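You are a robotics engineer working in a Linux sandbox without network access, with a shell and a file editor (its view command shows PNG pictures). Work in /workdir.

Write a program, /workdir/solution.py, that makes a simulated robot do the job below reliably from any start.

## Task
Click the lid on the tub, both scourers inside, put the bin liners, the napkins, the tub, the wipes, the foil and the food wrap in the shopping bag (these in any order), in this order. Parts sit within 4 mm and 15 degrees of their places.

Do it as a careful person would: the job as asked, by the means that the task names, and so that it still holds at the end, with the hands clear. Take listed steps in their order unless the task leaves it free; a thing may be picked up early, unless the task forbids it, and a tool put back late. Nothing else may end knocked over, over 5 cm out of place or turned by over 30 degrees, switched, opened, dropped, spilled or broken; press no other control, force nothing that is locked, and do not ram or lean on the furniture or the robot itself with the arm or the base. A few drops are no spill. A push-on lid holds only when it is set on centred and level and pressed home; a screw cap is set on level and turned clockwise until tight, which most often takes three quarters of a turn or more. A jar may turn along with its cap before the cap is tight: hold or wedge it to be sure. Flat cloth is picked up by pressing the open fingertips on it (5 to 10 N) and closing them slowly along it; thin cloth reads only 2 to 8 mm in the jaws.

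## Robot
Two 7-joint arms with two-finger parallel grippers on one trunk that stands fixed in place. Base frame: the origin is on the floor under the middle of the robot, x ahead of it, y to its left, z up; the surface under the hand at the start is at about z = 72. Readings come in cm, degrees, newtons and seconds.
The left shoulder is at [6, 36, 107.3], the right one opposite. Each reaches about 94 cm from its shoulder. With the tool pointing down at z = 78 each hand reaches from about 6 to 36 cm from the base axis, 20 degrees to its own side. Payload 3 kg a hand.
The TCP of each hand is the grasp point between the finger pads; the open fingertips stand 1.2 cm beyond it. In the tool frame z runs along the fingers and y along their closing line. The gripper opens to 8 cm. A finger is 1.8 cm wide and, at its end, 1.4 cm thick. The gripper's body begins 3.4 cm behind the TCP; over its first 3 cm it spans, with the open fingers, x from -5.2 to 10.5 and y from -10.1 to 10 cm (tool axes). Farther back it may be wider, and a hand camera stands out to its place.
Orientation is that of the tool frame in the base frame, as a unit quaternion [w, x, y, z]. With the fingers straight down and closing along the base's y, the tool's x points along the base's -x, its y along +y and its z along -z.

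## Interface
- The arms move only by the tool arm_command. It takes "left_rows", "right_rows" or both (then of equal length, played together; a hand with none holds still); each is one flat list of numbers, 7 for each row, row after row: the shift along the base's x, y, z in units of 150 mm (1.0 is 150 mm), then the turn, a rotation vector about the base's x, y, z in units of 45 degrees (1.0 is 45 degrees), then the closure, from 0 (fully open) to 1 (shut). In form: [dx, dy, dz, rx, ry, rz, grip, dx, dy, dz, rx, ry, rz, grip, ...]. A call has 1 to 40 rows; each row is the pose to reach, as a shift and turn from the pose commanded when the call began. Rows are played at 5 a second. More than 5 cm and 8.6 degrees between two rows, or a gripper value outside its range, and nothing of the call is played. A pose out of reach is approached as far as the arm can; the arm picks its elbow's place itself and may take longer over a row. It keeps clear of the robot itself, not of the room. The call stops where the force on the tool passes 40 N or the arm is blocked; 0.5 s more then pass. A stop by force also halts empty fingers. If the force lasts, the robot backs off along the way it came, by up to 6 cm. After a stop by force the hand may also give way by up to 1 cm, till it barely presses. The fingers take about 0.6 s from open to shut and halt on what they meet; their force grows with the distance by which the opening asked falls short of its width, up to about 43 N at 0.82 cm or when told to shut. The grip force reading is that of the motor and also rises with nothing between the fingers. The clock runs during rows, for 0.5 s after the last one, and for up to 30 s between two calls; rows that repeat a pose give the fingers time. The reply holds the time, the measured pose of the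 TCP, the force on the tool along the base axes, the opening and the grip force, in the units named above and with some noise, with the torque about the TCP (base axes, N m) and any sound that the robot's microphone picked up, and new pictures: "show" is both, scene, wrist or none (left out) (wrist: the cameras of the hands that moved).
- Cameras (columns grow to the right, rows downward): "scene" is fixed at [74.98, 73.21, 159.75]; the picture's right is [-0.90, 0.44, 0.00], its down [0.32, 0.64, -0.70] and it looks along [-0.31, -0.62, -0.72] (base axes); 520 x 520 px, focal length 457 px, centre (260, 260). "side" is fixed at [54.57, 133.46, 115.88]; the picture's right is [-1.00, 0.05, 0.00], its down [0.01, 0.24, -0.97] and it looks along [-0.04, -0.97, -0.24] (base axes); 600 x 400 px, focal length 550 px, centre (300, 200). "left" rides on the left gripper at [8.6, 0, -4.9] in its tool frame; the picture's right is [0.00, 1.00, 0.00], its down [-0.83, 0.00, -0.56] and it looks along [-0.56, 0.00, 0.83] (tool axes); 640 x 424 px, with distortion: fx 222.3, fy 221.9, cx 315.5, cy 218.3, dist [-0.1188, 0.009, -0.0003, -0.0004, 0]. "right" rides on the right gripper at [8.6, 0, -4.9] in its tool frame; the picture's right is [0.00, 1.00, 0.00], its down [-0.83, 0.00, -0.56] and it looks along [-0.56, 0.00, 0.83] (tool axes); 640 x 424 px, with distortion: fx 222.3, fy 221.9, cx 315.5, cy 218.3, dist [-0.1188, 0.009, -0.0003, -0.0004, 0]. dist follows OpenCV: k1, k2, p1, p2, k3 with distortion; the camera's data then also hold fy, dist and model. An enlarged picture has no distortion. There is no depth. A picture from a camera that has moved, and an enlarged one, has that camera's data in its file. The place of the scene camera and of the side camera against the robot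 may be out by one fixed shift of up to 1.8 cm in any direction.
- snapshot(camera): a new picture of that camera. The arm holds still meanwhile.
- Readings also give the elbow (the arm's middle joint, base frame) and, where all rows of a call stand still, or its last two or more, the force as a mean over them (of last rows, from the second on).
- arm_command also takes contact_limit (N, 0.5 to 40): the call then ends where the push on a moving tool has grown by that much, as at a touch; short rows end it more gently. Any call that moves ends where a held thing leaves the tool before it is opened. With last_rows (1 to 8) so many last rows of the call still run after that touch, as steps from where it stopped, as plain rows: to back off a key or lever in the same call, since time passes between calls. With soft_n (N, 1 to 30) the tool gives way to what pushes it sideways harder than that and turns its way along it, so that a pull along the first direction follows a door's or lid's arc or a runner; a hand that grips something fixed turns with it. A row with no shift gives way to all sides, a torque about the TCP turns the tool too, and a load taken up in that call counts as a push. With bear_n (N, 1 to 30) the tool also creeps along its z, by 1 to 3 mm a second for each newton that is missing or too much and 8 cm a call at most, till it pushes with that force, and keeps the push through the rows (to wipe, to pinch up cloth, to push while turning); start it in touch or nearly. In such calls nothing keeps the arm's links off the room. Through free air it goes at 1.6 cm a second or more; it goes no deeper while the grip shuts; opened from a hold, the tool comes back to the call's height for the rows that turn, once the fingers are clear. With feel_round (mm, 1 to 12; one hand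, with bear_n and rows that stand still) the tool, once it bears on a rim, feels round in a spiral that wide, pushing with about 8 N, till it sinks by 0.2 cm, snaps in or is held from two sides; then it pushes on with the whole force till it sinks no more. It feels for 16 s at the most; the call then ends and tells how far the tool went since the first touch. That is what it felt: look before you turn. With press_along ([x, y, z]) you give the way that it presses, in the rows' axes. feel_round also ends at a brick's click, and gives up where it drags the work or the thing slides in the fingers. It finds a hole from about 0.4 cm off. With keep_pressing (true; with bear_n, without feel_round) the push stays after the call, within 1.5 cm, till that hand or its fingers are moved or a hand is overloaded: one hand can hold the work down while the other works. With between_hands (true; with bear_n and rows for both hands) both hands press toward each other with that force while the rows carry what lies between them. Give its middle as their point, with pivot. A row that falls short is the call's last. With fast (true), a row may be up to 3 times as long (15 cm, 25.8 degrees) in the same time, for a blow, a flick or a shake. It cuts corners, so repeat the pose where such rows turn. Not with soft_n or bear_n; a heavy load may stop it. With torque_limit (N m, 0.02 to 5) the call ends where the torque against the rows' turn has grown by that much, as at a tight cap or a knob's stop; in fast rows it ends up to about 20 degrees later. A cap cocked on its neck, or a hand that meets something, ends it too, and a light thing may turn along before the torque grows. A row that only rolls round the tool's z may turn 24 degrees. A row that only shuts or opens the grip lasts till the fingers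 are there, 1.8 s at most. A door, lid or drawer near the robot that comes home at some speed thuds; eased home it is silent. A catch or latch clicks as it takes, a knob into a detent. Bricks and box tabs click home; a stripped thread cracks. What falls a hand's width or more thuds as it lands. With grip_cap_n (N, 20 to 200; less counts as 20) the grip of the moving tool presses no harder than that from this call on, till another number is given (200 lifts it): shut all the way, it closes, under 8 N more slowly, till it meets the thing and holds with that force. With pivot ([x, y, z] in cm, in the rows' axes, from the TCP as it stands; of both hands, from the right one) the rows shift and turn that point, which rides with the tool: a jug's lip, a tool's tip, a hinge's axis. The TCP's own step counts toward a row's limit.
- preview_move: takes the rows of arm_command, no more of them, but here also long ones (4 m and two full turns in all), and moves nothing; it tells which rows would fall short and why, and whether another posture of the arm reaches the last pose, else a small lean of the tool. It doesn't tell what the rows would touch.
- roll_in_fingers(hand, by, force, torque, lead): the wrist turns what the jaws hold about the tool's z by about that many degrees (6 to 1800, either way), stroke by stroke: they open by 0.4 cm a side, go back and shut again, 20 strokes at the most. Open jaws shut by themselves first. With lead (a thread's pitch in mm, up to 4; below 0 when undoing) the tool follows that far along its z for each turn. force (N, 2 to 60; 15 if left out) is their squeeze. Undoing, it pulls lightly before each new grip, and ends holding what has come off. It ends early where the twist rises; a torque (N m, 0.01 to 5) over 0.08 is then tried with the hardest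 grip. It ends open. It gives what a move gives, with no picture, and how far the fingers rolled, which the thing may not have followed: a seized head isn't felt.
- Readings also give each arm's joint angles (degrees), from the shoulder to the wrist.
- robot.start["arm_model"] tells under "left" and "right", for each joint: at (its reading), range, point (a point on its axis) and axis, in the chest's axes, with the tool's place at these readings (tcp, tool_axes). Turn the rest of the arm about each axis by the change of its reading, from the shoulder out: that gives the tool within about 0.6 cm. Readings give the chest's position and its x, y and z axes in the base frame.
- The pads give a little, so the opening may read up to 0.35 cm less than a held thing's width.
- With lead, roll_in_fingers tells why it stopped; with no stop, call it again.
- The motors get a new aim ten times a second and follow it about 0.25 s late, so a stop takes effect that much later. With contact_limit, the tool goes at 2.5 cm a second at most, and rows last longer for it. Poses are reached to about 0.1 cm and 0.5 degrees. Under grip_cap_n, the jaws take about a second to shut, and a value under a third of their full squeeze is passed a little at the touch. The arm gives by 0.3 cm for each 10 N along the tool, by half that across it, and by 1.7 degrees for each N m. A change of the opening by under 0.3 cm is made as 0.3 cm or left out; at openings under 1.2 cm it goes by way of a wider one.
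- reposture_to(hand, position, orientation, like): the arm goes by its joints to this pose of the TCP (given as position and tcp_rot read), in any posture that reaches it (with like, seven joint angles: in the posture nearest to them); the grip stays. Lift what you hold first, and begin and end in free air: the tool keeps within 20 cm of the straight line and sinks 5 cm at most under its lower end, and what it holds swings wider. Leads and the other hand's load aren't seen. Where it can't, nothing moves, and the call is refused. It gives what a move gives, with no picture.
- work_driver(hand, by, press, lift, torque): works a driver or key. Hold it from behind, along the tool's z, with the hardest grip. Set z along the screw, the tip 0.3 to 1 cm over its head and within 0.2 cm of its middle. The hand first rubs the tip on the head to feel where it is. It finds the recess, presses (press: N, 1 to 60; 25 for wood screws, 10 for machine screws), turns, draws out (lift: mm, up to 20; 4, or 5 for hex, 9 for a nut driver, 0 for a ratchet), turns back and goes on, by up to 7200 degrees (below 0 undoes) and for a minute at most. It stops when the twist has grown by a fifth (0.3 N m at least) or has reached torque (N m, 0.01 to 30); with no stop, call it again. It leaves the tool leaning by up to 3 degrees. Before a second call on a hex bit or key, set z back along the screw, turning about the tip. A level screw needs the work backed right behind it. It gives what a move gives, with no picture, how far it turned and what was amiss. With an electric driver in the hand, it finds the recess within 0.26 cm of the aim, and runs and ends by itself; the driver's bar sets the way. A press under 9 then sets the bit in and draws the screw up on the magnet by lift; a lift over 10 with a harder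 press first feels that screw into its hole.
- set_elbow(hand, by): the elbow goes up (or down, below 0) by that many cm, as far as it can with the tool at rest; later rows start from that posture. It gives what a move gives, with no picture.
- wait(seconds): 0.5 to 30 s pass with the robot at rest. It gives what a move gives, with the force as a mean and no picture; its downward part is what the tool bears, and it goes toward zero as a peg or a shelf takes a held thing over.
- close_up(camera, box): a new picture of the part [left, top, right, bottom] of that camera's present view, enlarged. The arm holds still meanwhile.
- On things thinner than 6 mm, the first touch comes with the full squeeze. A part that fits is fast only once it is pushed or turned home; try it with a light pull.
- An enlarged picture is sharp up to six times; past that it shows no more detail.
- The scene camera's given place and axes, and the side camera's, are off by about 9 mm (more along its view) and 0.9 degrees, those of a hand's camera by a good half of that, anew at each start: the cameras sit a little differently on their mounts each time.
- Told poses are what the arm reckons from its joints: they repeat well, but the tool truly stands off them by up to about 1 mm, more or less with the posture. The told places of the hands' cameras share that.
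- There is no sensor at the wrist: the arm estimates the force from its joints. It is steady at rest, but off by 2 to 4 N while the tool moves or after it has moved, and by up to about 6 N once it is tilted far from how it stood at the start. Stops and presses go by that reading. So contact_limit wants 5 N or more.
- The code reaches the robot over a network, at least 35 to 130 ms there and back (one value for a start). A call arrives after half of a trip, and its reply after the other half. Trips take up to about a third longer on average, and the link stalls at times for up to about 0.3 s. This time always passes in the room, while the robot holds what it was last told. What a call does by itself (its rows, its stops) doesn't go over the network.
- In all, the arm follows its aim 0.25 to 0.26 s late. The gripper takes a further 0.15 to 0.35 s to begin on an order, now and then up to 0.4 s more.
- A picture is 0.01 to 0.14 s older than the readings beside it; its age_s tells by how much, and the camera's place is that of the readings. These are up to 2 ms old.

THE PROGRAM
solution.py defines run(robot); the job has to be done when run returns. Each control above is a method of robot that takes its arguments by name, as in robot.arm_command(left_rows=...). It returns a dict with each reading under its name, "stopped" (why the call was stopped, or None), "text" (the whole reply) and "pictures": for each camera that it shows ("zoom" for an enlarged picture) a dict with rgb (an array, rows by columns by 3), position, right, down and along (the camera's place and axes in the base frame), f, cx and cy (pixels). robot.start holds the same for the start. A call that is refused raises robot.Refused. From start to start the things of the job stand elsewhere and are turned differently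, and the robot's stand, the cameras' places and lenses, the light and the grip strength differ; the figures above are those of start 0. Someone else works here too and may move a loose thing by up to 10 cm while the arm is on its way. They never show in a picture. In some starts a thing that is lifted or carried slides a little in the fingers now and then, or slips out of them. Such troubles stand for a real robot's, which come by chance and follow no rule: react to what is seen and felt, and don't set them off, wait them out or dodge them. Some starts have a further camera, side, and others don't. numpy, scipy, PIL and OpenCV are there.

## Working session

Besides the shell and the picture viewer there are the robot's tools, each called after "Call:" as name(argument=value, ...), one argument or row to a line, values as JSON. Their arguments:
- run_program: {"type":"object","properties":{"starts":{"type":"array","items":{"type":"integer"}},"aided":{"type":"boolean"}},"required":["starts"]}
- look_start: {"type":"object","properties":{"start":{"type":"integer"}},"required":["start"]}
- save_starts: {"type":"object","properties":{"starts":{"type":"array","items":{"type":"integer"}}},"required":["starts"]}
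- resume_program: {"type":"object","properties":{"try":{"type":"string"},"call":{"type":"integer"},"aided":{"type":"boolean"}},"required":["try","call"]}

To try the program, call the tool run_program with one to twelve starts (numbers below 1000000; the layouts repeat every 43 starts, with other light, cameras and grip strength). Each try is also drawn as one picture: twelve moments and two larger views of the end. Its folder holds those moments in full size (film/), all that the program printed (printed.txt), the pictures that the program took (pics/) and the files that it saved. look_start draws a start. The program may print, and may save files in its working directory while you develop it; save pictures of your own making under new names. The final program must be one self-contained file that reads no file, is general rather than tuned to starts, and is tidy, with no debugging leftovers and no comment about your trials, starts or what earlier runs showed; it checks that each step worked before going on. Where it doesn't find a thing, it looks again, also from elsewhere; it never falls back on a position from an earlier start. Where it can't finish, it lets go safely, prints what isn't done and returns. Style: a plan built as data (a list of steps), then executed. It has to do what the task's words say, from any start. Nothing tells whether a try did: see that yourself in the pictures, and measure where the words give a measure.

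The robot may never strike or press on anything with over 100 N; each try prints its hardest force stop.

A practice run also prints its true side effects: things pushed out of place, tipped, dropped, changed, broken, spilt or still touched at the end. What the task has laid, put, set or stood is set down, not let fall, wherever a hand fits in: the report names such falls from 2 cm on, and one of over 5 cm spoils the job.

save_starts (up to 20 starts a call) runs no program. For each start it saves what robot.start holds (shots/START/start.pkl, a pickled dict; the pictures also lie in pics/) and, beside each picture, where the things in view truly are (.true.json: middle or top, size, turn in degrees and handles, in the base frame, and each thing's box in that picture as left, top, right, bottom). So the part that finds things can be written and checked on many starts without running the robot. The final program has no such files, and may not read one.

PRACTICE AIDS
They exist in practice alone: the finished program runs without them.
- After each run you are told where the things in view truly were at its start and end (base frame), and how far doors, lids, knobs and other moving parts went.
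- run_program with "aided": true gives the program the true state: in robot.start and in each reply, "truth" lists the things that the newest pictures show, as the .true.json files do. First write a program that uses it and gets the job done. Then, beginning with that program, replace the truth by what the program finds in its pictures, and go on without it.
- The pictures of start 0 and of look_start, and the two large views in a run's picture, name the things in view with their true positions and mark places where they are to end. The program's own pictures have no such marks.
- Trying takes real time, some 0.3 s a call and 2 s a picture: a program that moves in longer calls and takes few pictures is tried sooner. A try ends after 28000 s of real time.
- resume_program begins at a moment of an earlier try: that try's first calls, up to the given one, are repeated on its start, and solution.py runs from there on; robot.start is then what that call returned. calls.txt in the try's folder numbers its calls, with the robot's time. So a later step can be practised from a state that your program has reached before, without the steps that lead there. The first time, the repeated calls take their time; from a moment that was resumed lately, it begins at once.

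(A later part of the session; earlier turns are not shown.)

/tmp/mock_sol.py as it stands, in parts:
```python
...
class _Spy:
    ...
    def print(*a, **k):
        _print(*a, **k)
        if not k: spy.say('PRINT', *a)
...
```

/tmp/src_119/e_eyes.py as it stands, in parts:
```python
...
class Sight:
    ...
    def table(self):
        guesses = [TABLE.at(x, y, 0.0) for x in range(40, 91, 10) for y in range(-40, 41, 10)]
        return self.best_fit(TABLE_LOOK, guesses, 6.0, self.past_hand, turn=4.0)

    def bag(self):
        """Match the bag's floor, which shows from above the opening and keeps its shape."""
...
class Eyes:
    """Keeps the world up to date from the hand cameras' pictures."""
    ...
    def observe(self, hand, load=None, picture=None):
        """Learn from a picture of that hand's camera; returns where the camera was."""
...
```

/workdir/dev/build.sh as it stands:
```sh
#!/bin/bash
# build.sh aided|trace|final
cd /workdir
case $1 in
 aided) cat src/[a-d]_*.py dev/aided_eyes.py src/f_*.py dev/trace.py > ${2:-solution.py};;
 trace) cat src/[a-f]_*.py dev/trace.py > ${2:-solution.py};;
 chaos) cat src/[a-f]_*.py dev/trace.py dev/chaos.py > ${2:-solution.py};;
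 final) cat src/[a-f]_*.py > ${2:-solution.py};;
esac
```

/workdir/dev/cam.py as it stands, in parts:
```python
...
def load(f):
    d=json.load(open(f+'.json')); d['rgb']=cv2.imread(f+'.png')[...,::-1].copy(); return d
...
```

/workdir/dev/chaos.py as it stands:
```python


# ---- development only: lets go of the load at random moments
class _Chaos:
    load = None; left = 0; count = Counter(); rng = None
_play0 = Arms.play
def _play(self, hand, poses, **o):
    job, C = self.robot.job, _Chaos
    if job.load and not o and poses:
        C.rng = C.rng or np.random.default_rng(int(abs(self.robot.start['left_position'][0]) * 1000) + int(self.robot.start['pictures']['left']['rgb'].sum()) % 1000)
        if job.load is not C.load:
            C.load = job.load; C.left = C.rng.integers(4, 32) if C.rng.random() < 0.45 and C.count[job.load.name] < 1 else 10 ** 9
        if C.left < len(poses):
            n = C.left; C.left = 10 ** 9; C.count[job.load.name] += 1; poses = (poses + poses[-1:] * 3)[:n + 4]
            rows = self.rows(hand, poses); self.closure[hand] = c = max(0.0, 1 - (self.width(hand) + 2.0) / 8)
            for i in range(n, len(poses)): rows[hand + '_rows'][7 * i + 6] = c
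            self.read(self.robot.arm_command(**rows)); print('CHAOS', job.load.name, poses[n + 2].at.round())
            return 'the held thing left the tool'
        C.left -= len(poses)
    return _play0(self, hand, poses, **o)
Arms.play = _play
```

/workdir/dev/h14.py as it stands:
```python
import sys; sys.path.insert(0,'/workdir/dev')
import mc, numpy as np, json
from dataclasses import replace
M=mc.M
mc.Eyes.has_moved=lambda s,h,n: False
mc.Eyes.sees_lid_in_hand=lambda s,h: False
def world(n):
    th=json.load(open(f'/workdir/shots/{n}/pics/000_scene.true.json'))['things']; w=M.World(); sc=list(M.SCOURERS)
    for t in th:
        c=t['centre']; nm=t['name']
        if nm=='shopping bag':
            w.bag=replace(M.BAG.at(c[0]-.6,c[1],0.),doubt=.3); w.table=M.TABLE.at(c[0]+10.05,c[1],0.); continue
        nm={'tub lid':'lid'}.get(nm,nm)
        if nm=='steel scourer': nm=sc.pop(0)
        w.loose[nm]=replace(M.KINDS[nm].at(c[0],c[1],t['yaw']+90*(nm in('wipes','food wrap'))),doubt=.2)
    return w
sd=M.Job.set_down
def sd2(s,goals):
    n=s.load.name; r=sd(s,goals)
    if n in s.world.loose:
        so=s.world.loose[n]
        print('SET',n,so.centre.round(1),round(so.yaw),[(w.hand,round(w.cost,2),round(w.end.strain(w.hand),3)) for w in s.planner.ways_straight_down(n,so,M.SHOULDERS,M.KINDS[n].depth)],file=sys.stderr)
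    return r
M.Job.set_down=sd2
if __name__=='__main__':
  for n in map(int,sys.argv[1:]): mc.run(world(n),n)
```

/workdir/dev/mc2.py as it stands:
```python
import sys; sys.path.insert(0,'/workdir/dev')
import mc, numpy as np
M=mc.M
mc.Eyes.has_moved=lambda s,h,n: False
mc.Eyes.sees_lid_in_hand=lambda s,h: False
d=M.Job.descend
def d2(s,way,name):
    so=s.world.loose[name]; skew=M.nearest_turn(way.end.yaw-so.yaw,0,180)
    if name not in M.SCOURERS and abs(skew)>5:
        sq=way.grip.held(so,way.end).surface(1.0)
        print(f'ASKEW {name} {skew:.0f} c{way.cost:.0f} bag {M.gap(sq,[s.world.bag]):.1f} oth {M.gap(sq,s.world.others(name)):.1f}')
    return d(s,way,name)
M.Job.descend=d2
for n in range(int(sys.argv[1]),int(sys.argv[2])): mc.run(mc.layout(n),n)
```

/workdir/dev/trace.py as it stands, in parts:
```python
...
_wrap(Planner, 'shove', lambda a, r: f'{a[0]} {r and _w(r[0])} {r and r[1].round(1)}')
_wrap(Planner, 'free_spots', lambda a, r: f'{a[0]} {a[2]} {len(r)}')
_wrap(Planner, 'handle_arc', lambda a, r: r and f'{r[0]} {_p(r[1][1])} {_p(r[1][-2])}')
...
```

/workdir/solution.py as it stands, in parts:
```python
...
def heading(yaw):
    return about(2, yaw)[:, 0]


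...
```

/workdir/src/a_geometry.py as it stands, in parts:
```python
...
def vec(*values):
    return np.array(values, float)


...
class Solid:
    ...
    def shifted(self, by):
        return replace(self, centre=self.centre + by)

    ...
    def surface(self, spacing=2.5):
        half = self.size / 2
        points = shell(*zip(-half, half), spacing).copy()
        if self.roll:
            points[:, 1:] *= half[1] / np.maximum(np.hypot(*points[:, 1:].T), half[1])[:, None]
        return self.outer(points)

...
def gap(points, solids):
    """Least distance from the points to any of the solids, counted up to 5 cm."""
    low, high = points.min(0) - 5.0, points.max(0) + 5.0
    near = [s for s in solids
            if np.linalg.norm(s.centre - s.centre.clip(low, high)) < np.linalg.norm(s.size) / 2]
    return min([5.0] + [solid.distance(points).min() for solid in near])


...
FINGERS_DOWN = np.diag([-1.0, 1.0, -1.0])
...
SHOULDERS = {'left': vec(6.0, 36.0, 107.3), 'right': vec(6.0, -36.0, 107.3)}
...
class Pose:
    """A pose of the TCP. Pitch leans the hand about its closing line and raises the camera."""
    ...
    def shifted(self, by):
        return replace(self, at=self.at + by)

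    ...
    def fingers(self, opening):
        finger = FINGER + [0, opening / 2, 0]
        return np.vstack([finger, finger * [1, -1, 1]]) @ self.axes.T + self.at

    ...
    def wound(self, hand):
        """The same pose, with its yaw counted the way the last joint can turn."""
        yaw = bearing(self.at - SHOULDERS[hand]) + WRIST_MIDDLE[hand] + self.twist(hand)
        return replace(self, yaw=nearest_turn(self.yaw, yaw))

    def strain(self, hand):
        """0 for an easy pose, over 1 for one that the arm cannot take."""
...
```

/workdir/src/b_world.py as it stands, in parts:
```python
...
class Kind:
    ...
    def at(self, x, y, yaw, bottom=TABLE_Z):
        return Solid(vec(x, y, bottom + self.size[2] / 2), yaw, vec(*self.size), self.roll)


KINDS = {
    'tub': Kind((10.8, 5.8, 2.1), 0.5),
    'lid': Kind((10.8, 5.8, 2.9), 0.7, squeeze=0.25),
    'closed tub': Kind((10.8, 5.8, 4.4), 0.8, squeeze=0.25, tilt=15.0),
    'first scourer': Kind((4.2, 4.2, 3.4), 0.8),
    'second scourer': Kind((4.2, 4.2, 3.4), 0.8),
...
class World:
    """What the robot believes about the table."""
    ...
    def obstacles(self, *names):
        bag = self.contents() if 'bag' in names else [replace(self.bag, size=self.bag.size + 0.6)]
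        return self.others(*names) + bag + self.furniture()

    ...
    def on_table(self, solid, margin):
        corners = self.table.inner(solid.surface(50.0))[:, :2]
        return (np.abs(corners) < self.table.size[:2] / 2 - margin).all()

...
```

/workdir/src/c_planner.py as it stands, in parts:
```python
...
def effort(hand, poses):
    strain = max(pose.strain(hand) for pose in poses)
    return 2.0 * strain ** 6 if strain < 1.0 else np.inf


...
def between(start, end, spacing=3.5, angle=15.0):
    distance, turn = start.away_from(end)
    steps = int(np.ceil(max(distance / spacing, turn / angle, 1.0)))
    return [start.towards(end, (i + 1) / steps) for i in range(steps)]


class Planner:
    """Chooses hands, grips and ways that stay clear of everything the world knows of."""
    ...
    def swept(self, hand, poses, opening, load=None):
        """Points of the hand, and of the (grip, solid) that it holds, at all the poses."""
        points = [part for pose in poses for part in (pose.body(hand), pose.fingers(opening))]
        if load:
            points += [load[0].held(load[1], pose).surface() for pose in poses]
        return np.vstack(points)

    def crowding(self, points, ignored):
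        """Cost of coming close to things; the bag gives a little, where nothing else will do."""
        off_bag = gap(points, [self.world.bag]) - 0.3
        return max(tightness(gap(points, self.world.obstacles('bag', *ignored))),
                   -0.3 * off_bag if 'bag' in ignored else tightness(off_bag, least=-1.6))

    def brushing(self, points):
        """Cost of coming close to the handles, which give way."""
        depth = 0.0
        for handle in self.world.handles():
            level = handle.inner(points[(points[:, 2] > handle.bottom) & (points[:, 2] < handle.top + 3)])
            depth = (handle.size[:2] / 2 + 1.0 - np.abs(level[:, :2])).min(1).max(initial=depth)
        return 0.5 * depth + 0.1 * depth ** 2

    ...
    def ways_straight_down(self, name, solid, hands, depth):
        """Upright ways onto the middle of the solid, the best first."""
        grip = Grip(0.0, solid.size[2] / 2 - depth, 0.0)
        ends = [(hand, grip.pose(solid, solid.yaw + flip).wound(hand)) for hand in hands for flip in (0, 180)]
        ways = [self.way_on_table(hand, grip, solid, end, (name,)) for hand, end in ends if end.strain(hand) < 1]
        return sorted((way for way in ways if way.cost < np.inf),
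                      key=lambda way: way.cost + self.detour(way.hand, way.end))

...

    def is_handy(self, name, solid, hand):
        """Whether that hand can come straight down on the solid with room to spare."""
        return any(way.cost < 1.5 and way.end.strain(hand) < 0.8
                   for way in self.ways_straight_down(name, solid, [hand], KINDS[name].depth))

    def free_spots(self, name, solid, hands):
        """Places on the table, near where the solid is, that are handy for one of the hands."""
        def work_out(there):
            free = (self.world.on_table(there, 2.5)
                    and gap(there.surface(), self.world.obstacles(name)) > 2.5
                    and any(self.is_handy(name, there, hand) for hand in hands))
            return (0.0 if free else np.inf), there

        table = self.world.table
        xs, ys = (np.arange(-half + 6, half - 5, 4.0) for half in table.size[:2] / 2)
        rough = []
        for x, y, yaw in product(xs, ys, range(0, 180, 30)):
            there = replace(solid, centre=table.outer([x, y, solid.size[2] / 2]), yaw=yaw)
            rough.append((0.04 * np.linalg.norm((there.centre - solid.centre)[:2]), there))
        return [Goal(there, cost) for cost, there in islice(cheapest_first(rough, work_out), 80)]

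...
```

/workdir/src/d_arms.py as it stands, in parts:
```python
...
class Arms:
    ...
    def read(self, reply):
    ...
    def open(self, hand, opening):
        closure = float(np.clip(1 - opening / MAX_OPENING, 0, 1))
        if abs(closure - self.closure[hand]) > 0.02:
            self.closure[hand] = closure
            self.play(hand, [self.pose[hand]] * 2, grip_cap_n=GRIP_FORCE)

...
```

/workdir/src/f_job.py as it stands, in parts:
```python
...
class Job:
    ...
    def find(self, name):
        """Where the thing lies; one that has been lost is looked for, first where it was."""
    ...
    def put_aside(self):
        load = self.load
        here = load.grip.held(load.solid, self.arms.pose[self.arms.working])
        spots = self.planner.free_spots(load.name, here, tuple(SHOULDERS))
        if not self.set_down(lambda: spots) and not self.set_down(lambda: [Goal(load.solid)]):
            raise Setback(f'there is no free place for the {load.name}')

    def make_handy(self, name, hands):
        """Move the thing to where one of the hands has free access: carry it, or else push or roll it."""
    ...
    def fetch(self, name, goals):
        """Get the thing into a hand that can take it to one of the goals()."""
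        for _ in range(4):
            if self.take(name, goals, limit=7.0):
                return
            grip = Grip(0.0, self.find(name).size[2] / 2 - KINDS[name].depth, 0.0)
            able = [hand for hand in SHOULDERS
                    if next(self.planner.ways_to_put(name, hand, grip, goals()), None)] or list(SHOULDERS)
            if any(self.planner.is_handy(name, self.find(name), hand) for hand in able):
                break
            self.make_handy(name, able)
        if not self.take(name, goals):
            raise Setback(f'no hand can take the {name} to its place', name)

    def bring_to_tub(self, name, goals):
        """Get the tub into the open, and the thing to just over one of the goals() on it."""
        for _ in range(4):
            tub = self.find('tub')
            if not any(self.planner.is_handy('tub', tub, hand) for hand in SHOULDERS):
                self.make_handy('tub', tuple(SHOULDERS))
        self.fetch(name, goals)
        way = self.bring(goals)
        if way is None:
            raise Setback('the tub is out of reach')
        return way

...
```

```bash
cd /workdir; cat src/d_arms.py; cat runs/123_start1089/pics/005_right.json
```

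```text
# --------------------------------------------------------------------------- moving

GRIP_FORCE = 20
TOUCH_FORCE = 8
HOLDING_FORCE = 1.2
FIRM_FORCE = 2.2
PARKED = {'left': Pose(vec(32, 48, 134), 0.0), 'right': Pose(vec(32, -48, 134), 0.0)}
READY = {'left': Pose(vec(50, 25, 118), 0.0), 'right': Pose(vec(50, -25, 118), 0.0)}
EASY_JOINTS = [0, 0, 0, 110, 0, 75, 0]


class Arms:
    """Turns poses into rows and keeps the latest readings."""

    def __init__(self, robot):
        self.robot = robot
        self.closure = dict.fromkeys(SHOULDERS, 0.0)
        self.working = None     # the hand in use
        self.way = None         # the way that it has come down
        self.pose = {}
        self.sounds = []
        self.read(robot.start)

    def read(self, reply):
        self.reply = reply
        for line in reply['text'].splitlines():
            if line.startswith('heard'):
                self.sounds += re.findall('snap|pop', line)
        for hand in SHOULDERS:
            w, x, y, z = reply[hand + '_tcp_rot']
            turn = Rotation.from_quat([x, y, z, w]) * Rotation.from_matrix(FINGERS_DOWN.T)
            yaw, roll, pitch = turn.as_euler('ZXY', degrees=True)
            self.pose[hand] = Pose(vec(*reply[hand + '_position']), yaw, pitch, roll).wound(hand)

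    def width(self, hand):
        return self.reply[hand + '_grip_width']

    def holds(self, hand):
        return self.reply[hand + '_finger_force'] > HOLDING_FORCE and self.width(hand) > 3.0

    def is_wound(self, hand):
        return abs(self.reply[hand + '_joint angles'][2]) > 60

    def is_flipped(self, hand):
        """Whether the wrist has turned over and bends backwards, which leaves it little range."""
        turn, bend = self.reply[hand + '_joint angles'][4:6]
        return abs(turn) > 90 and bend < -10

    def rows(self, hand, poses):
        start = self.pose[hand]
        rows, last = [], np.zeros(3)
        for pose in poses:
            turn = Rotation.from_matrix(pose.axes @ start.axes.T).as_rotvec(degrees=True)
            if np.linalg.norm(turn - last) > 180:
                turn -= 360 * unit(turn)
            rows += [*(pose.at - start.at) / 15, *turn / 45, self.closure[hand]]
            last = turn
        return {hand + '_rows': [float(value) for value in rows]}

    def preview(self, hand, poses, angle=70.0):
        path, last = [], self.pose[hand]
        for pose in poses:
            path += between(last, pose, np.inf, angle)
            last = pose
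        try:
            return self.robot.preview_move(**self.rows(hand, path))['text']
        except self.robot.Refused:
            return 'would fall short'

    def can_follow(self, hand, poses):
        """Whether that arm can go through the poses, if need be with the other parked or itself unwound."""
        verdict = self.preview(hand, self.way_up(hand) + poses)
        if 'other arm' in verdict and hand != self.working:
            self.use(hand)
        elif 'fall short' in verdict and self.is_flipped(hand):
            self.unflip(hand)
        elif 'another posture' in verdict and self.is_wound(hand) and not self.holds(hand):
            self.unwind(hand)
        else:
            return 'fall short' not in verdict
        return self.can_follow(hand, poses)

    def play(self, hand, poses, **options):
        """Play one row for each pose; returns why the arm stopped early, or None."""
        while poses:
            reach = [abs(pose.yaw - self.pose[hand].yaw) < 150 for pose in poses[:40]] + [False]
            batch = max(1, reach.index(False))
            self.read(self.robot.arm_command(**self.rows(hand, poses[:batch]), **options))
            stopped = self.reply['stopped']
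            if stopped and 'left the tool' in stopped and self.holds(hand):
                batch = 1 + np.argmin([sum(pose.away_from(self.pose[hand])) for pose in poses[:batch]])
            elif stopped or batch == len(poses):
                return stopped
            poses = poses[batch - 1:]       # the arm may not be quite at the last pose yet
        return None

    def move(self, hand, *poses, step=4.5, **options):
        """Go through the poses, easing into each; returns why the arm stopped early, or None."""
        path, last = [], self.pose[hand]
        for pose in poses:
            distance, turn = last.away_from(pose)
            needed = max(distance / step, turn / 7.0)
            if distance < 0.03 and turn < 0.2:
                continue
            for rows in count(1):
                pace = np.minimum(1.0, 0.5 * np.minimum(np.arange(rows) + 1, rows - np.arange(rows)))
                if pace.sum() >= needed:
                    break
            path += [last.towards(pose, t) for t in pace.cumsum() / pace.sum()]
            last = pose
        return self.play(hand, path, **options)

    def go(self, hand, *poses, step=4.5):
        """Move through free air."""
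        stopped = self.move(hand, *poses, step=step)
        if stopped:
            raise Setback(f'the {hand} hand stopped: {stopped}')

    def reach(self, hand, *poses, step=4.5):
        """Move through free air; an arm that stalls on the way takes an easier posture and goes on."""
        self.go(hand, *poses, step=step)
        if not self.pose[hand].is_near(poses[-1], 4.0, np.inf):
            self.reposture(hand)
            self.go(hand, poses[-1], step=step)
        if not self.pose[hand].is_near(poses[-1], 4.0, np.inf):
            raise Setback(f'the {hand} arm is stuck')

    def reposture(self, hand):
        self.read(self.robot.reposture_to(hand=hand, position=self.reply[hand + '_position'],
                                          orientation=self.reply[hand + '_tcp_rot'], like=EASY_JOINTS))

    def feel(self, hand, pose, step=0.35, force=TOUCH_FORCE):
        """Move slowly till the pose or a touch; returns how far short of the pose the hand is."""
        self.move(hand, pose, step=step, contact_limit=force)
        return self.pose[hand].away_from(pose)[0]

    def open(self, hand, opening):
        closure = float(np.clip(1 - opening / MAX_OPENING, 0, 1))
        if abs(closure - self.closure[hand]) > 0.02:
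            self.closure[hand] = closure
            self.play(hand, [self.pose[hand]] * 2, grip_cap_n=GRIP_FORCE)

    def shut(self, hand):
        self.closure[hand] = 1.0
        self.play(hand, [self.pose[hand]] * 4, grip_cap_n=GRIP_FORCE)
        return self.width(hand)

    def clasp(self, hand, kind):
        """Close on a thing, only so far on one that gives; returns whether it is held."""
        if kind.squeeze is None:
            return abs(self.shut(hand) - kind.size[1] + 0.2) < 0.8
        self.open(hand, min(self.width(hand), kind.size[1] + 0.5))
        for further in (0.0, 0.4, 0.8):
            self.open(hand, kind.size[1] - kind.squeeze - further)
            if self.reply[hand + '_finger_force'] > FIRM_FORCE:
                break
        return self.holds(hand)

    def way_up(self, hand):
        """The poses that bring the hand back up to the travel height, the way it came down."""
        pose = self.pose[hand]
        if hand != self.working or pose.at[2] > TRAVEL_Z - 1:
            return []
        ahead = self.way.poses[-2::-1] if self.way else [pose.level_with(TRAVEL_Z)]
        return [above for above in ahead if above.at[2] > pose.at[2] + 0.2]

    def leave(self):
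        if self.working and self.way_up(self.working):
            self.reach(self.working, *self.way_up(self.working), step=3.5)
        self.way = None

    def use(self, hand):
        """Make way for that hand by parking the other."""
        if hand != self.working:
            self.leave()
            other = 'left' if hand == 'right' else 'right'
            self.go(other, PARKED[other])
            self.working = hand

    def travel(self, hand, pose):
        self.use(hand)
        self.leave()
        if self.is_flipped(hand):
            self.unflip(hand)
        self.reach(hand, pose)

    def unflip(self, hand):
        """Swing the tool round the line of the forearm, in free air, till the wrist has turned back."""
        self.use(hand)
        self.leave()
        here = self.pose[hand]
        for _, angle, side in product(range(3), range(0, 360, 45), (90, -90)):
            out, aside = 45 * heading(angle), 25 * heading(angle + side)
            loop = [replace(here, pitch=here.pitch + pitch, roll=here.roll + roll)
                    for pitch, roll, _ in (out, out + aside, aside, 0 * out)]
            if 'fall short' not in self.preview(hand, loop + [READY[hand]], 12.0):
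                self.go(hand, *loop)
            if not self.is_flipped(hand):
                return
        raise Setback(f'the {hand} wrist does not turn back')

    def unwind(self, hand):
        """Take the twist out of the upper arm, high in free air."""
        self.travel(hand, READY[hand])
        self.reposture(hand)
        if self.is_wound(hand):
            raise Setback(f'the {hand} arm does not unwind')
{"position": [47.02, -4.32, 116.92], "right": [-0.0016, 1.0, -0.0019], "down": [0.8266, 0.0023, 0.5628], "along": [0.5628, -0.0007, -0.8266], "f": 222.3, "cx": 315.5, "cy": 218.3, "fy": 221.9, "dist": [-0.1188, 0.009, -0.0003, -0.0004, 0], "model": "radial", "age_s": 0.12}
```

```bash
cd /workdir; export OMP_NUM_THREADS=1; cat > dev/rp.py <<'E'
import sys,json,importlib.util,numpy as np,os
from PIL import Image
from scipy.spatial.transform import Rotation as Rot
out='/tmp/rp_sol.py'; os.system(f'/workdir/dev/build.sh final {out}')
sp=importlib.util.spec_from_file_location('ms',out); M=importlib.util.module_from_spec(sp); sys.modules['ms']=M; sp.loader.exec_module(M)
D=f'/workdir/runs/{sys.argv[1]}/pics/'
class A:
    pose={}; w=8.0
    def width(s,h): return s.w
w=M.World(); a=A(); e=M.Eyes(None,w,a); pl=M.Planner(w,a)
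def see(n):
    d=json.load(open(D+n+'.json')); d={k:np.array(v) if isinstance(v,list) else v for k,v in d.items()}; d['rgb']=np.array(Image.open(D+n+'.png').convert('RGB'))
    h=n.split('_')[1]; y=d['right']; x=-0.8266*d['down']-0.5628*d['along']; z=-0.5628*d['down']+0.8266*d['along']
    yaw,roll,pitch=(Rot.from_matrix(np.array([x,y,z]).T)*Rot.from_matrix(M.FINGERS_DOWN.T)).as_euler('ZXY',degrees=True)
    a.pose[h]=M.Pose(d['position']-8.6*x+4.9*z,yaw,pitch,roll).wound(h); e.observe(h,picture=d)
for n in '000_left 000_right 005_right 009_right 014_left 017_left 021_left 024_left 029_left 034_left'.split(): see(n)
print('table',w.table.centre,w.table.yaw,'bag',w.bag.centre)
w.loose['tub']=M.KINDS['tub'].at(77.2,13.8,60)
see('058_left')
for n,s in w.loose.items(): print(n,s.centre.round(1),round(s.yaw),round(s.doubt,2))
t=w.loose['tub']
for dx in (-1,-.5,-.2,0,.2,.5):
    s=t.shifted(M.vec(dx,0,0)); print(dx,[(x.hand,round(x.end.yaw),round(float(x.cost),2),round(float(x.end.strain(x.hand)),2)) for x in pl.ways_straight_down('tub',s,M.SHOULDERS,.5)])
E
python3 dev/rp.py 123_start1089
```

```text
table [62.69208011 -4.1962904  72.        ] 0.23668639053254437 bag [51.73823937 -3.94096021 81.        ]
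foil [ 43.1 -40.6  74.1] 100 0.31
food wrap [ 50.8 -37.8  74.1] 270 0.31
wipes [ 68.6 -40.4  73.6] 66 0.4
lid [68.9 24.8 73.4] 146 0.26
first scourer [49.6 32.3 73.7] 1 0.31
napkins [ 72.5 -21.6  74.1] 26 0.44
bin liners [48.1 22.4 74.6] 85 0.3
second scourer [40.5 15.5 73.7] 6 0.3
tub [77.2 13.5 73. ] 60 0.14
-1 [('left', -120, 1.47, 0.44), ('left', 60, 1.9, 0.44)]
-0.5 [('left', -120, 1.64, 0.49), ('left', 60, 2.07, 0.49)]
-0.2 [('left', -120, 1.75, 0.52), ('left', 60, 2.18, 0.52)]
0 [('left', -120, 1.83, 0.54), ('left', 60, 2.26, 0.54)]
0.2 [('left', -120, 1.9, 0.56), ('left', 60, 2.34, 0.56)]
0.5 [('left', -120, 1.66, 0.59), ('left', 60, 2.09, 0.59)]
```

```bash
cd /workdir; export OMP_NUM_THREADS=1; cat >> dev/rp.py <<'E'
for c in ((77.2,13.5),(77,14),(76.8,14.1),(77.2,13.8)):
  s=M.KINDS['tub'].at(*c,60); x=pl.ways_straight_down('tub',s,M.SHOULDERS,.5)[0]
  body=x.end.body('left'); poses=M.between(x.near,x.hover)+M.between(x.hover,x.high)
  pts=pl.swept('left',poses,8.0,(x.grip,s))
  print(c,round(x.cost,2),'step',(x.hover.at-x.end.at).round(1),'crowd',pl.crowding(body,('tub',)),pl.crowding(pts,('tub',)),'brush',pl.brushing(body),pl.brushing(pl.swept('left',[x.hover]+M.between(x.hover,x.high),8.0,(x.grip,s))),'eff',M.effort('left',poses+[x.end]), 'bag',M.gap(body,[w.bag]), 'beside',M.gap(x.end.fingers(5.8),w.obstacles('tub')))
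E
python3 dev/rp.py 123_start1089 | tail -4
```

```text
(77.2, 13.5) 2.05 step [0.  0.  7.2] crowd 1.9982529061271161 0.0 brush 0.0 0.0 eff 0.053357456396714874 bag 0.7932021317719053 beside 2.7498462419551175
(77, 14) 0.44 step [0.  0.  7.2] crowd 0.3371959739467116 0.0 brush 0.0 0.04565186983865631 eff 0.03548972799449664 bag 1.2096571104940266 beside 2.2415673922336707
(76.8, 14.1) 0.18 step [0.  0.  7.2] crowd 0.15524009107530595 0.0 brush 0.0 0.0 eff 0.026821626454111333 bag 1.3029974041571368 beside 2.079469255988551
(77.2, 13.8) 1.14 step [0.  0.  7.2] crowd 0.8632015026795269 0.0 brush 0.0 0.15369973718584184 eff 0.04803722174842406 bag 1.035456809683016 beside 2.4958377069704203
```

```bash
cd /workdir; export OMP_NUM_THREADS=1; cp -r src /tmp/src_123; nproc
(for k in 0 1 2; do python3 dev/mc2.py $((k*10)) $((k*10+10)) > /tmp/mc_old_$k.txt 2>&1 & done; sleep 5; wait) ; cat /tmp/mc_old_*.txt | cut -c1-150
```

```text
1
0 | cpu 20 | end 328.0 | shoves | 0 | spots | 0 | ok
1 | cpu 21 | end 319.2 | shoves | 0 | spots | 0 | ok
2 | cpu 16 | end 323.0 | shoves | 0 | spots | 0 | ok
3 | cpu 20 | end 314.4 | shoves | 0 | spots | 0 | ok
4 | cpu 17 | end 322.2 | shoves | 0 | spots | 0 | ok
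5 | cpu 98 | end 354.8 | shoves | 0 | spots | 1 | ok
6 | cpu 35 | end 337.8 | shoves | 0 | spots | 1 | ASKEW bin liners 24 c5 bag 4.0 oth 3.2 | Done. | bag [52. -4.] foil(-8,-36,102) food(3,-39,81) wipe(
7 | cpu 16 | end 318.0 | shoves | 0 | spots | 0 | ok
8 | cpu 20 | end 324.6 | shoves | 0 | spots | 0 | ok
9 | cpu 39 | end 366.6 | shoves | 0 | spots | 2 | ASKEW napkins 12 c6 bag 1.6 oth 5.0 | ASKEW tub 12 c4 bag 5.0 oth 2.8 | Done. | bag [62. -4.] foil(-
10 | cpu 64 | end 341.4 | shoves | 0 | spots | 1 | ASKEW bin liners 24 c6 bag 2.9 oth 5.0 | Done. | bag [47. -9.] foil(-5,-40,85) food(3,-30,88) wipe(
11 | cpu 43 | end 346.2 | shoves | 0 | spots | 1 | ASKEW tub -12 c4 bag 5.0 oth 5.0 | Done. | bag [62.  6.] foil(-7,-42,100) food(2,-38,95) wipe(23,-4
12 | cpu 20 | end 325.6 | shoves | 0 | spots | 0 | ok
13 | cpu 40 | end 366.0 | shoves | 0 | spots | 2 | ok
14 | cpu 26 | end 335.6 | shoves | 0 | spots | 1 | ok
15 | cpu 19 | end 314.4 | shoves | 0 | spots | 0 | ok
16 | cpu 24 | end 309.2 | shoves | 0 | spots | 0 | ok
17 | cpu 40 | end 337.4 | shoves | 0 | spots | 1 | ok
18 | cpu 13 | end 339.0 | shoves | 0 | spots | 0 | ok
19 | cpu 15 | end 307.6 | shoves | 0 | spots | 0 | ok
20 | cpu 47 | end 354.2 | shoves | 1 | spots | 2 | ok
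21 | cpu 17 | end 342.8 | shoves | 0 | spots | 0 | ok
22 | cpu 45 | end 328.2 | shoves | 0 | spots | 1 | ASKEW tub -12 c3 bag 5.0 oth 1.3 | Done. | bag [47. -9.] foil(-11,-31,82) food(5,-30,100) wipe(21,-
23 | cpu 22 | end 318.4 | shoves | 0 | spots | 0 | ok
24 | cpu 51 | end 333.8 | shoves | 0 | spots | 1 | ok
25 | cpu 34 | end 351.8 | shoves | 1 | spots | 1 | ASKEW bin liners 24 c20 bag 5.0 oth 5.0 | Done. | bag [62. -4.] foil(-10,-36,90) food(6,-31,90) wip
26 | cpu 16 | end 316.2 | shoves | 0 | spots | 0 | ok
27 | cpu 19 | end 322.2 | shoves | 0 | spots | 0 | ok
28 | cpu 19 | end 330.2 | shoves | 0 | spots | 0 | ok
29 | cpu 20 | end 321.2 | shoves | 0 | spots | 0 | ok
```

```bash
cd /workdir; export OMP_NUM_THREADS=1; python3 - <<'E'
import re
p='src/c_planner.py'; s=open(p).read()
old=s[s.index("    def is_handy(self"):s.index("        table = self.world.table\n        xs, ys")]
new='''    def access(self, name, solid, hands):
        """The cost of coming straight down on the solid with one of the hands; endless without room to spare."""
        return min((way.cost for way in self.ways_straight_down(name, solid, hands, KINDS[name].depth)
                    if way.cost < 1.5 and way.end.strain(way.hand) < 0.8), default=np.inf)

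    def is_handy(self, name, solid, hands):
        return self.access(name, solid, hands) < np.inf

    def free_spots(self, name, solid, hands):
        """Places on the table that are handy for one of the hands; the near and roomy ones first."""
        def work_out(there):
            free = self.world.on_table(there, 2.5) and gap(there.surface(), self.world.obstacles(name)) > 2.5
            return (max(0.0, self.access(name, there, hands) - 0.3) if free else np.inf), there

'''
s=s.replace(old,new); open(p,'w').write(s)
p='src/f_job.py'; s=open(p).read()
a="            if any(self.planner.is_handy(name, self.find(name), hand) for hand in able):\n"
assert a in s
s=s.replace(a,"            if self.planner.is_handy(name, self.find(name), able):\n")
a="""            tub = self.find('tub')
            if not any(self.planner.is_handy('tub', tub, hand) for hand in SHOULDERS):
                self.make_handy('tub', tuple(SHOULDERS))
"""
assert a in s
s=s.replace(a,"""            if not self.planner.is_handy('tub', self.find('tub'), SHOULDERS):
                self.make_handy('tub', SHOULDERS)
""")
s=s.replace("self.planner.free_spots(load.name, here, tuple(SHOULDERS))","self.planner.free_spots(load.name, here, SHOULDERS)")
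open(p,'w').write(s)
E
diff -r /tmp/src_123 src; sed -i "s/{a\[0\]} {a\[2\]} {len(r)}/{a[0]} {list(a[2])} {len(r)}/" dev/trace.py
python3 dev/h14.py 14 2>&1 | cut -c1-200; python3 dev/mc2.py 5 7 | cut -c1-150;  python3 dev/mc2.py 9 15 | cut -c1-150
```

```text
diff -r /tmp/src_123/c_planner.py src/c_planner.py
313,316c313,319
<     def is_handy(self, name, solid, hand):
<         """Whether that hand can come straight down on the solid with room to spare."""
<         return any(way.cost < 1.5 and way.end.strain(hand) < 0.8
<                    for way in self.ways_straight_down(name, solid, [hand], KINDS[name].depth))
---
>     def access(self, name, solid, hands):
>         """The cost of coming straight down on the solid with one of the hands; endless without room to spare."""
>         return min((way.cost for way in self.ways_straight_down(name, solid, hands, KINDS[name].depth)
>                     if way.cost < 1.5 and way.end.strain(way.hand) < 0.8), default=np.inf)
> 
>     def is_handy(self, name, solid, hands):
>         return self.access(name, solid, hands) < np.inf
319c322
<         """Places on the table, near where the solid is, that are handy for one of the hands."""
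---
>         """Places on the table that are handy for one of the hands; the near and roomy ones first."""
321,324c324,325
<             free = (self.world.on_table(there, 2.5)
<                     and gap(there.surface(), self.world.obstacles(name)) > 2.5
<                     and any(self.is_handy(name, there, hand) for hand in hands))
<             return (0.0 if free else np.inf), there
---
>             free = self.world.on_table(there, 2.5) and gap(there.surface(), self.world.obstacles(name)) > 2.5
>             return (max(0.0, self.access(name, there, hands) - 0.3) if free else np.inf), there
diff -r /tmp/src_123/f_job.py src/f_job.py
198c198
<         spots = self.planner.free_spots(load.name, here, tuple(SHOULDERS))
---
>         spots = self.planner.free_spots(load.name, here, SHOULDERS)
233c233
<             if any(self.planner.is_handy(name, self.find(name), hand) for hand in able):
---
>             if self.planner.is_handy(name, self.find(name), able):
242,244c242,243
<             tub = self.find('tub')
<             if not any(self.planner.is_handy('tub', tub, hand) for hand in SHOULDERS):
<                 self.make_handy('tub', tuple(SHOULDERS))
---
>             if not self.planner.is_handy('tub', self.find('tub'), SHOULDERS):
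>                 self.make_handy('tub', SHOULDERS)
SET tub [77. 14. 73.] 60 [('left', np.float64(0.17), np.float64(0.506)), ('left', np.float64(0.17), np.float64(0.506))]
14 | cpu 27 | end 351.6 | shoves | 0 | spots | 1 | ok
5 | cpu 69 | end 354.4 | shoves | 0 | spots | 1 | ok
6 | cpu 25 | end 337.8 | shoves | 0 | spots | 1 | ASKEW bin liners 24 c5 bag 4.0 oth 3.2 | Done. | bag [52. -4.] foil(-8,-36,102) food(3,-39,81) wipe(
9 | cpu 34 | end 366.6 | shoves | 0 | spots | 2 | ASKEW napkins 12 c6 bag 1.6 oth 5.0 | ASKEW tub 12 c5 bag 5.0 oth 2.8 | Done. | bag [62. -4.] foil(-
10 | cpu 41 | end 341.4 | shoves | 0 | spots | 1 | ASKEW bin liners 24 c6 bag 2.9 oth 5.0 | Done. | bag [47. -9.] foil(-5,-40,85) food(3,-30,88) wipe(
11 | cpu 31 | end 345.8 | shoves | 0 | spots | 1 | ASKEW tub -12 c4 bag 5.0 oth 5.0 | Done. | bag [62.  6.] foil(-7,-42,100) food(2,-38,95) wipe(23,-4
12 | cpu 13 | end 325.6 | shoves | 0 | spots | 0 | ok
13 | cpu 28 | end 366.0 | shoves | 0 | spots | 2 | ok
14 | cpu 16 | end 335.6 | shoves | 0 | spots | 1 | ok
```

```bash
cd /workdir; export OMP_NUM_THREADS=1; python3 - <<'E'
s=open('/workdir/dev/rp.py').read()
s=s[:s.index("w.loose['tub']=M.KINDS")]+'''
import time
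t=w.loose['tub']; t0=time.process_time(); sp=pl.free_spots('tub',t,M.SHOULDERS); print('cpu',time.process_time()-t0)
for g in sp[:8]: print(g.solid.centre.round(1),g.solid.yaw,round(g.cost,2),round(pl.access('tub',g.solid,M.SHOULDERS),2),[pl.is_handy('tub',g.solid.shifted(.35*M.heading(a)),M.SHOULDERS) for a in range(0,360,60)])
'''
open('/workdir/dev/rp2.py','w').write(s)
E
python3 dev/rp2.py 123_start1089; dev/build.sh final; awk 'length>120' solution.py | wc -l; python3 -m pyflakes solution.py 2>&1 | head; python3 -c "import ast;ast.parse(open('solution.py').read())"
```

```text
table [62.69208011 -4.1962904  72.        ] 0.23668639053254437 bag [51.73823937 -3.94096021 81.        ]
cpu 6.318407318000002
[77.1 13.9 73. ] 30 0.76 0.71 [np.True_, np.True_, np.True_, np.True_, False, False]
[77.1 13.9 73. ] 60 0.76 0.71 [np.True_, np.True_, np.True_, np.True_, False, False]
[81.1 29.9 73. ] 0 0.94 0.11 [np.True_, np.True_, np.True_, np.True_, np.True_, np.True_]
[81.1 29.9 73. ] 30 0.94 0.11 [np.True_, np.True_, np.True_, np.True_, np.True_, np.True_]
[81.1 29.9 73. ] 150 0.94 0.11 [np.True_, np.True_, np.True_, np.True_, np.True_, np.True_]
[73.  33.8 73. ] 150 0.99 0.07 [np.True_, np.True_, np.True_, np.True_, np.True_, np.True_]
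[77.  33.9 73. ] 0 1.02 0.0 [np.True_, np.True_, np.True_, np.True_, np.True_, np.True_]
[77.  33.9 73. ] 30 1.02 0.0 [np.True_, np.True_, np.True_, np.True_, np.True_, np.True_]
0
python3.13: No module named pyflakes
```

```bash
cd /workdir; export OMP_NUM_THREADS=1; sed -i 's/return (max(0.0, self.access(name, there, hands) - 0.3) if free else np.inf), there/return (3.0 * self.access(name, there, hands) if free else np.inf), there/' src/c_planner.py; python3 dev/rp2.py 123_start1089 | sed 's/np.True_/T/g'; python3 dev/mc2.py 5 7 | cut -c1-110;  python3 dev/mc2.py 9 15 | cut -c1-110
```

```text
table [62.69208011 -4.1962904  72.        ] 0.23668639053254437 bag [51.73823937 -3.94096021 81.        ]
cpu 6.380555218000001
[77.  33.9 73. ] 0 1.02 0.0 [T, T, T, T, T, T]
[77.  33.9 73. ] 30 1.02 0.0 [T, T, T, T, T, T]
[77.  33.9 73. ] 60 1.02 0.0 [T, T, T, T, T, T]
[77.  33.9 73. ] 90 1.02 0.0 [T, T, T, T, T, T]
[77.  33.9 73. ] 120 1.02 0.0 [T, T, T, T, T, T]
[77.  33.9 73. ] 150 1.02 0.0 [T, T, T, T, T, T]
[69.  37.8 73. ] 0 1.14 0.0 [T, T, T, T, T, T]
[69.  37.8 73. ] 60 1.14 0.0 [T, T, T, T, T, T]
5 | cpu 67 | end 354.4 | shoves | 0 | spots | 1 | ok
6 | cpu 27 | end 337.8 | shoves | 0 | spots | 1 | ASKEW bin liners 24 c5 bag 4.0 oth 3.2 | Done. | bag [52. -4
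9 | cpu 33 | end 371.0 | shoves | 0 | spots | 2 | ASKEW napkins 12 c6 bag 1.6 oth 5.0 | ASKEW tub 12 c5 bag 5.
10 | cpu 42 | end 341.4 | shoves | 0 | spots | 1 | ASKEW bin liners 24 c6 bag 2.9 oth 5.0 | Done. | bag [47. -
11 | cpu 28 | end 345.8 | shoves | 0 | spots | 1 | ASKEW tub -12 c4 bag 5.0 oth 5.0 | Done. | bag [62.  6.] fo
12 | cpu 14 | end 325.6 | shoves | 0 | spots | 0 | ok
13 | cpu 27 | end 366.4 | shoves | 0 | spots | 2 | ok
14 | cpu 16 | end 335.6 | shoves | 0 | spots | 1 | ok
```

```bash
cd /workdir; export OMP_NUM_THREADS=1; dev/build.sh final; awk 'length>120' solution.py | wc -l; grep -c "_Spy" solution.py; (nohup python3 dev/mc2.py 15 70 > /tmp/mc_new.txt 2>&1 &)
```

```text
0
0
```

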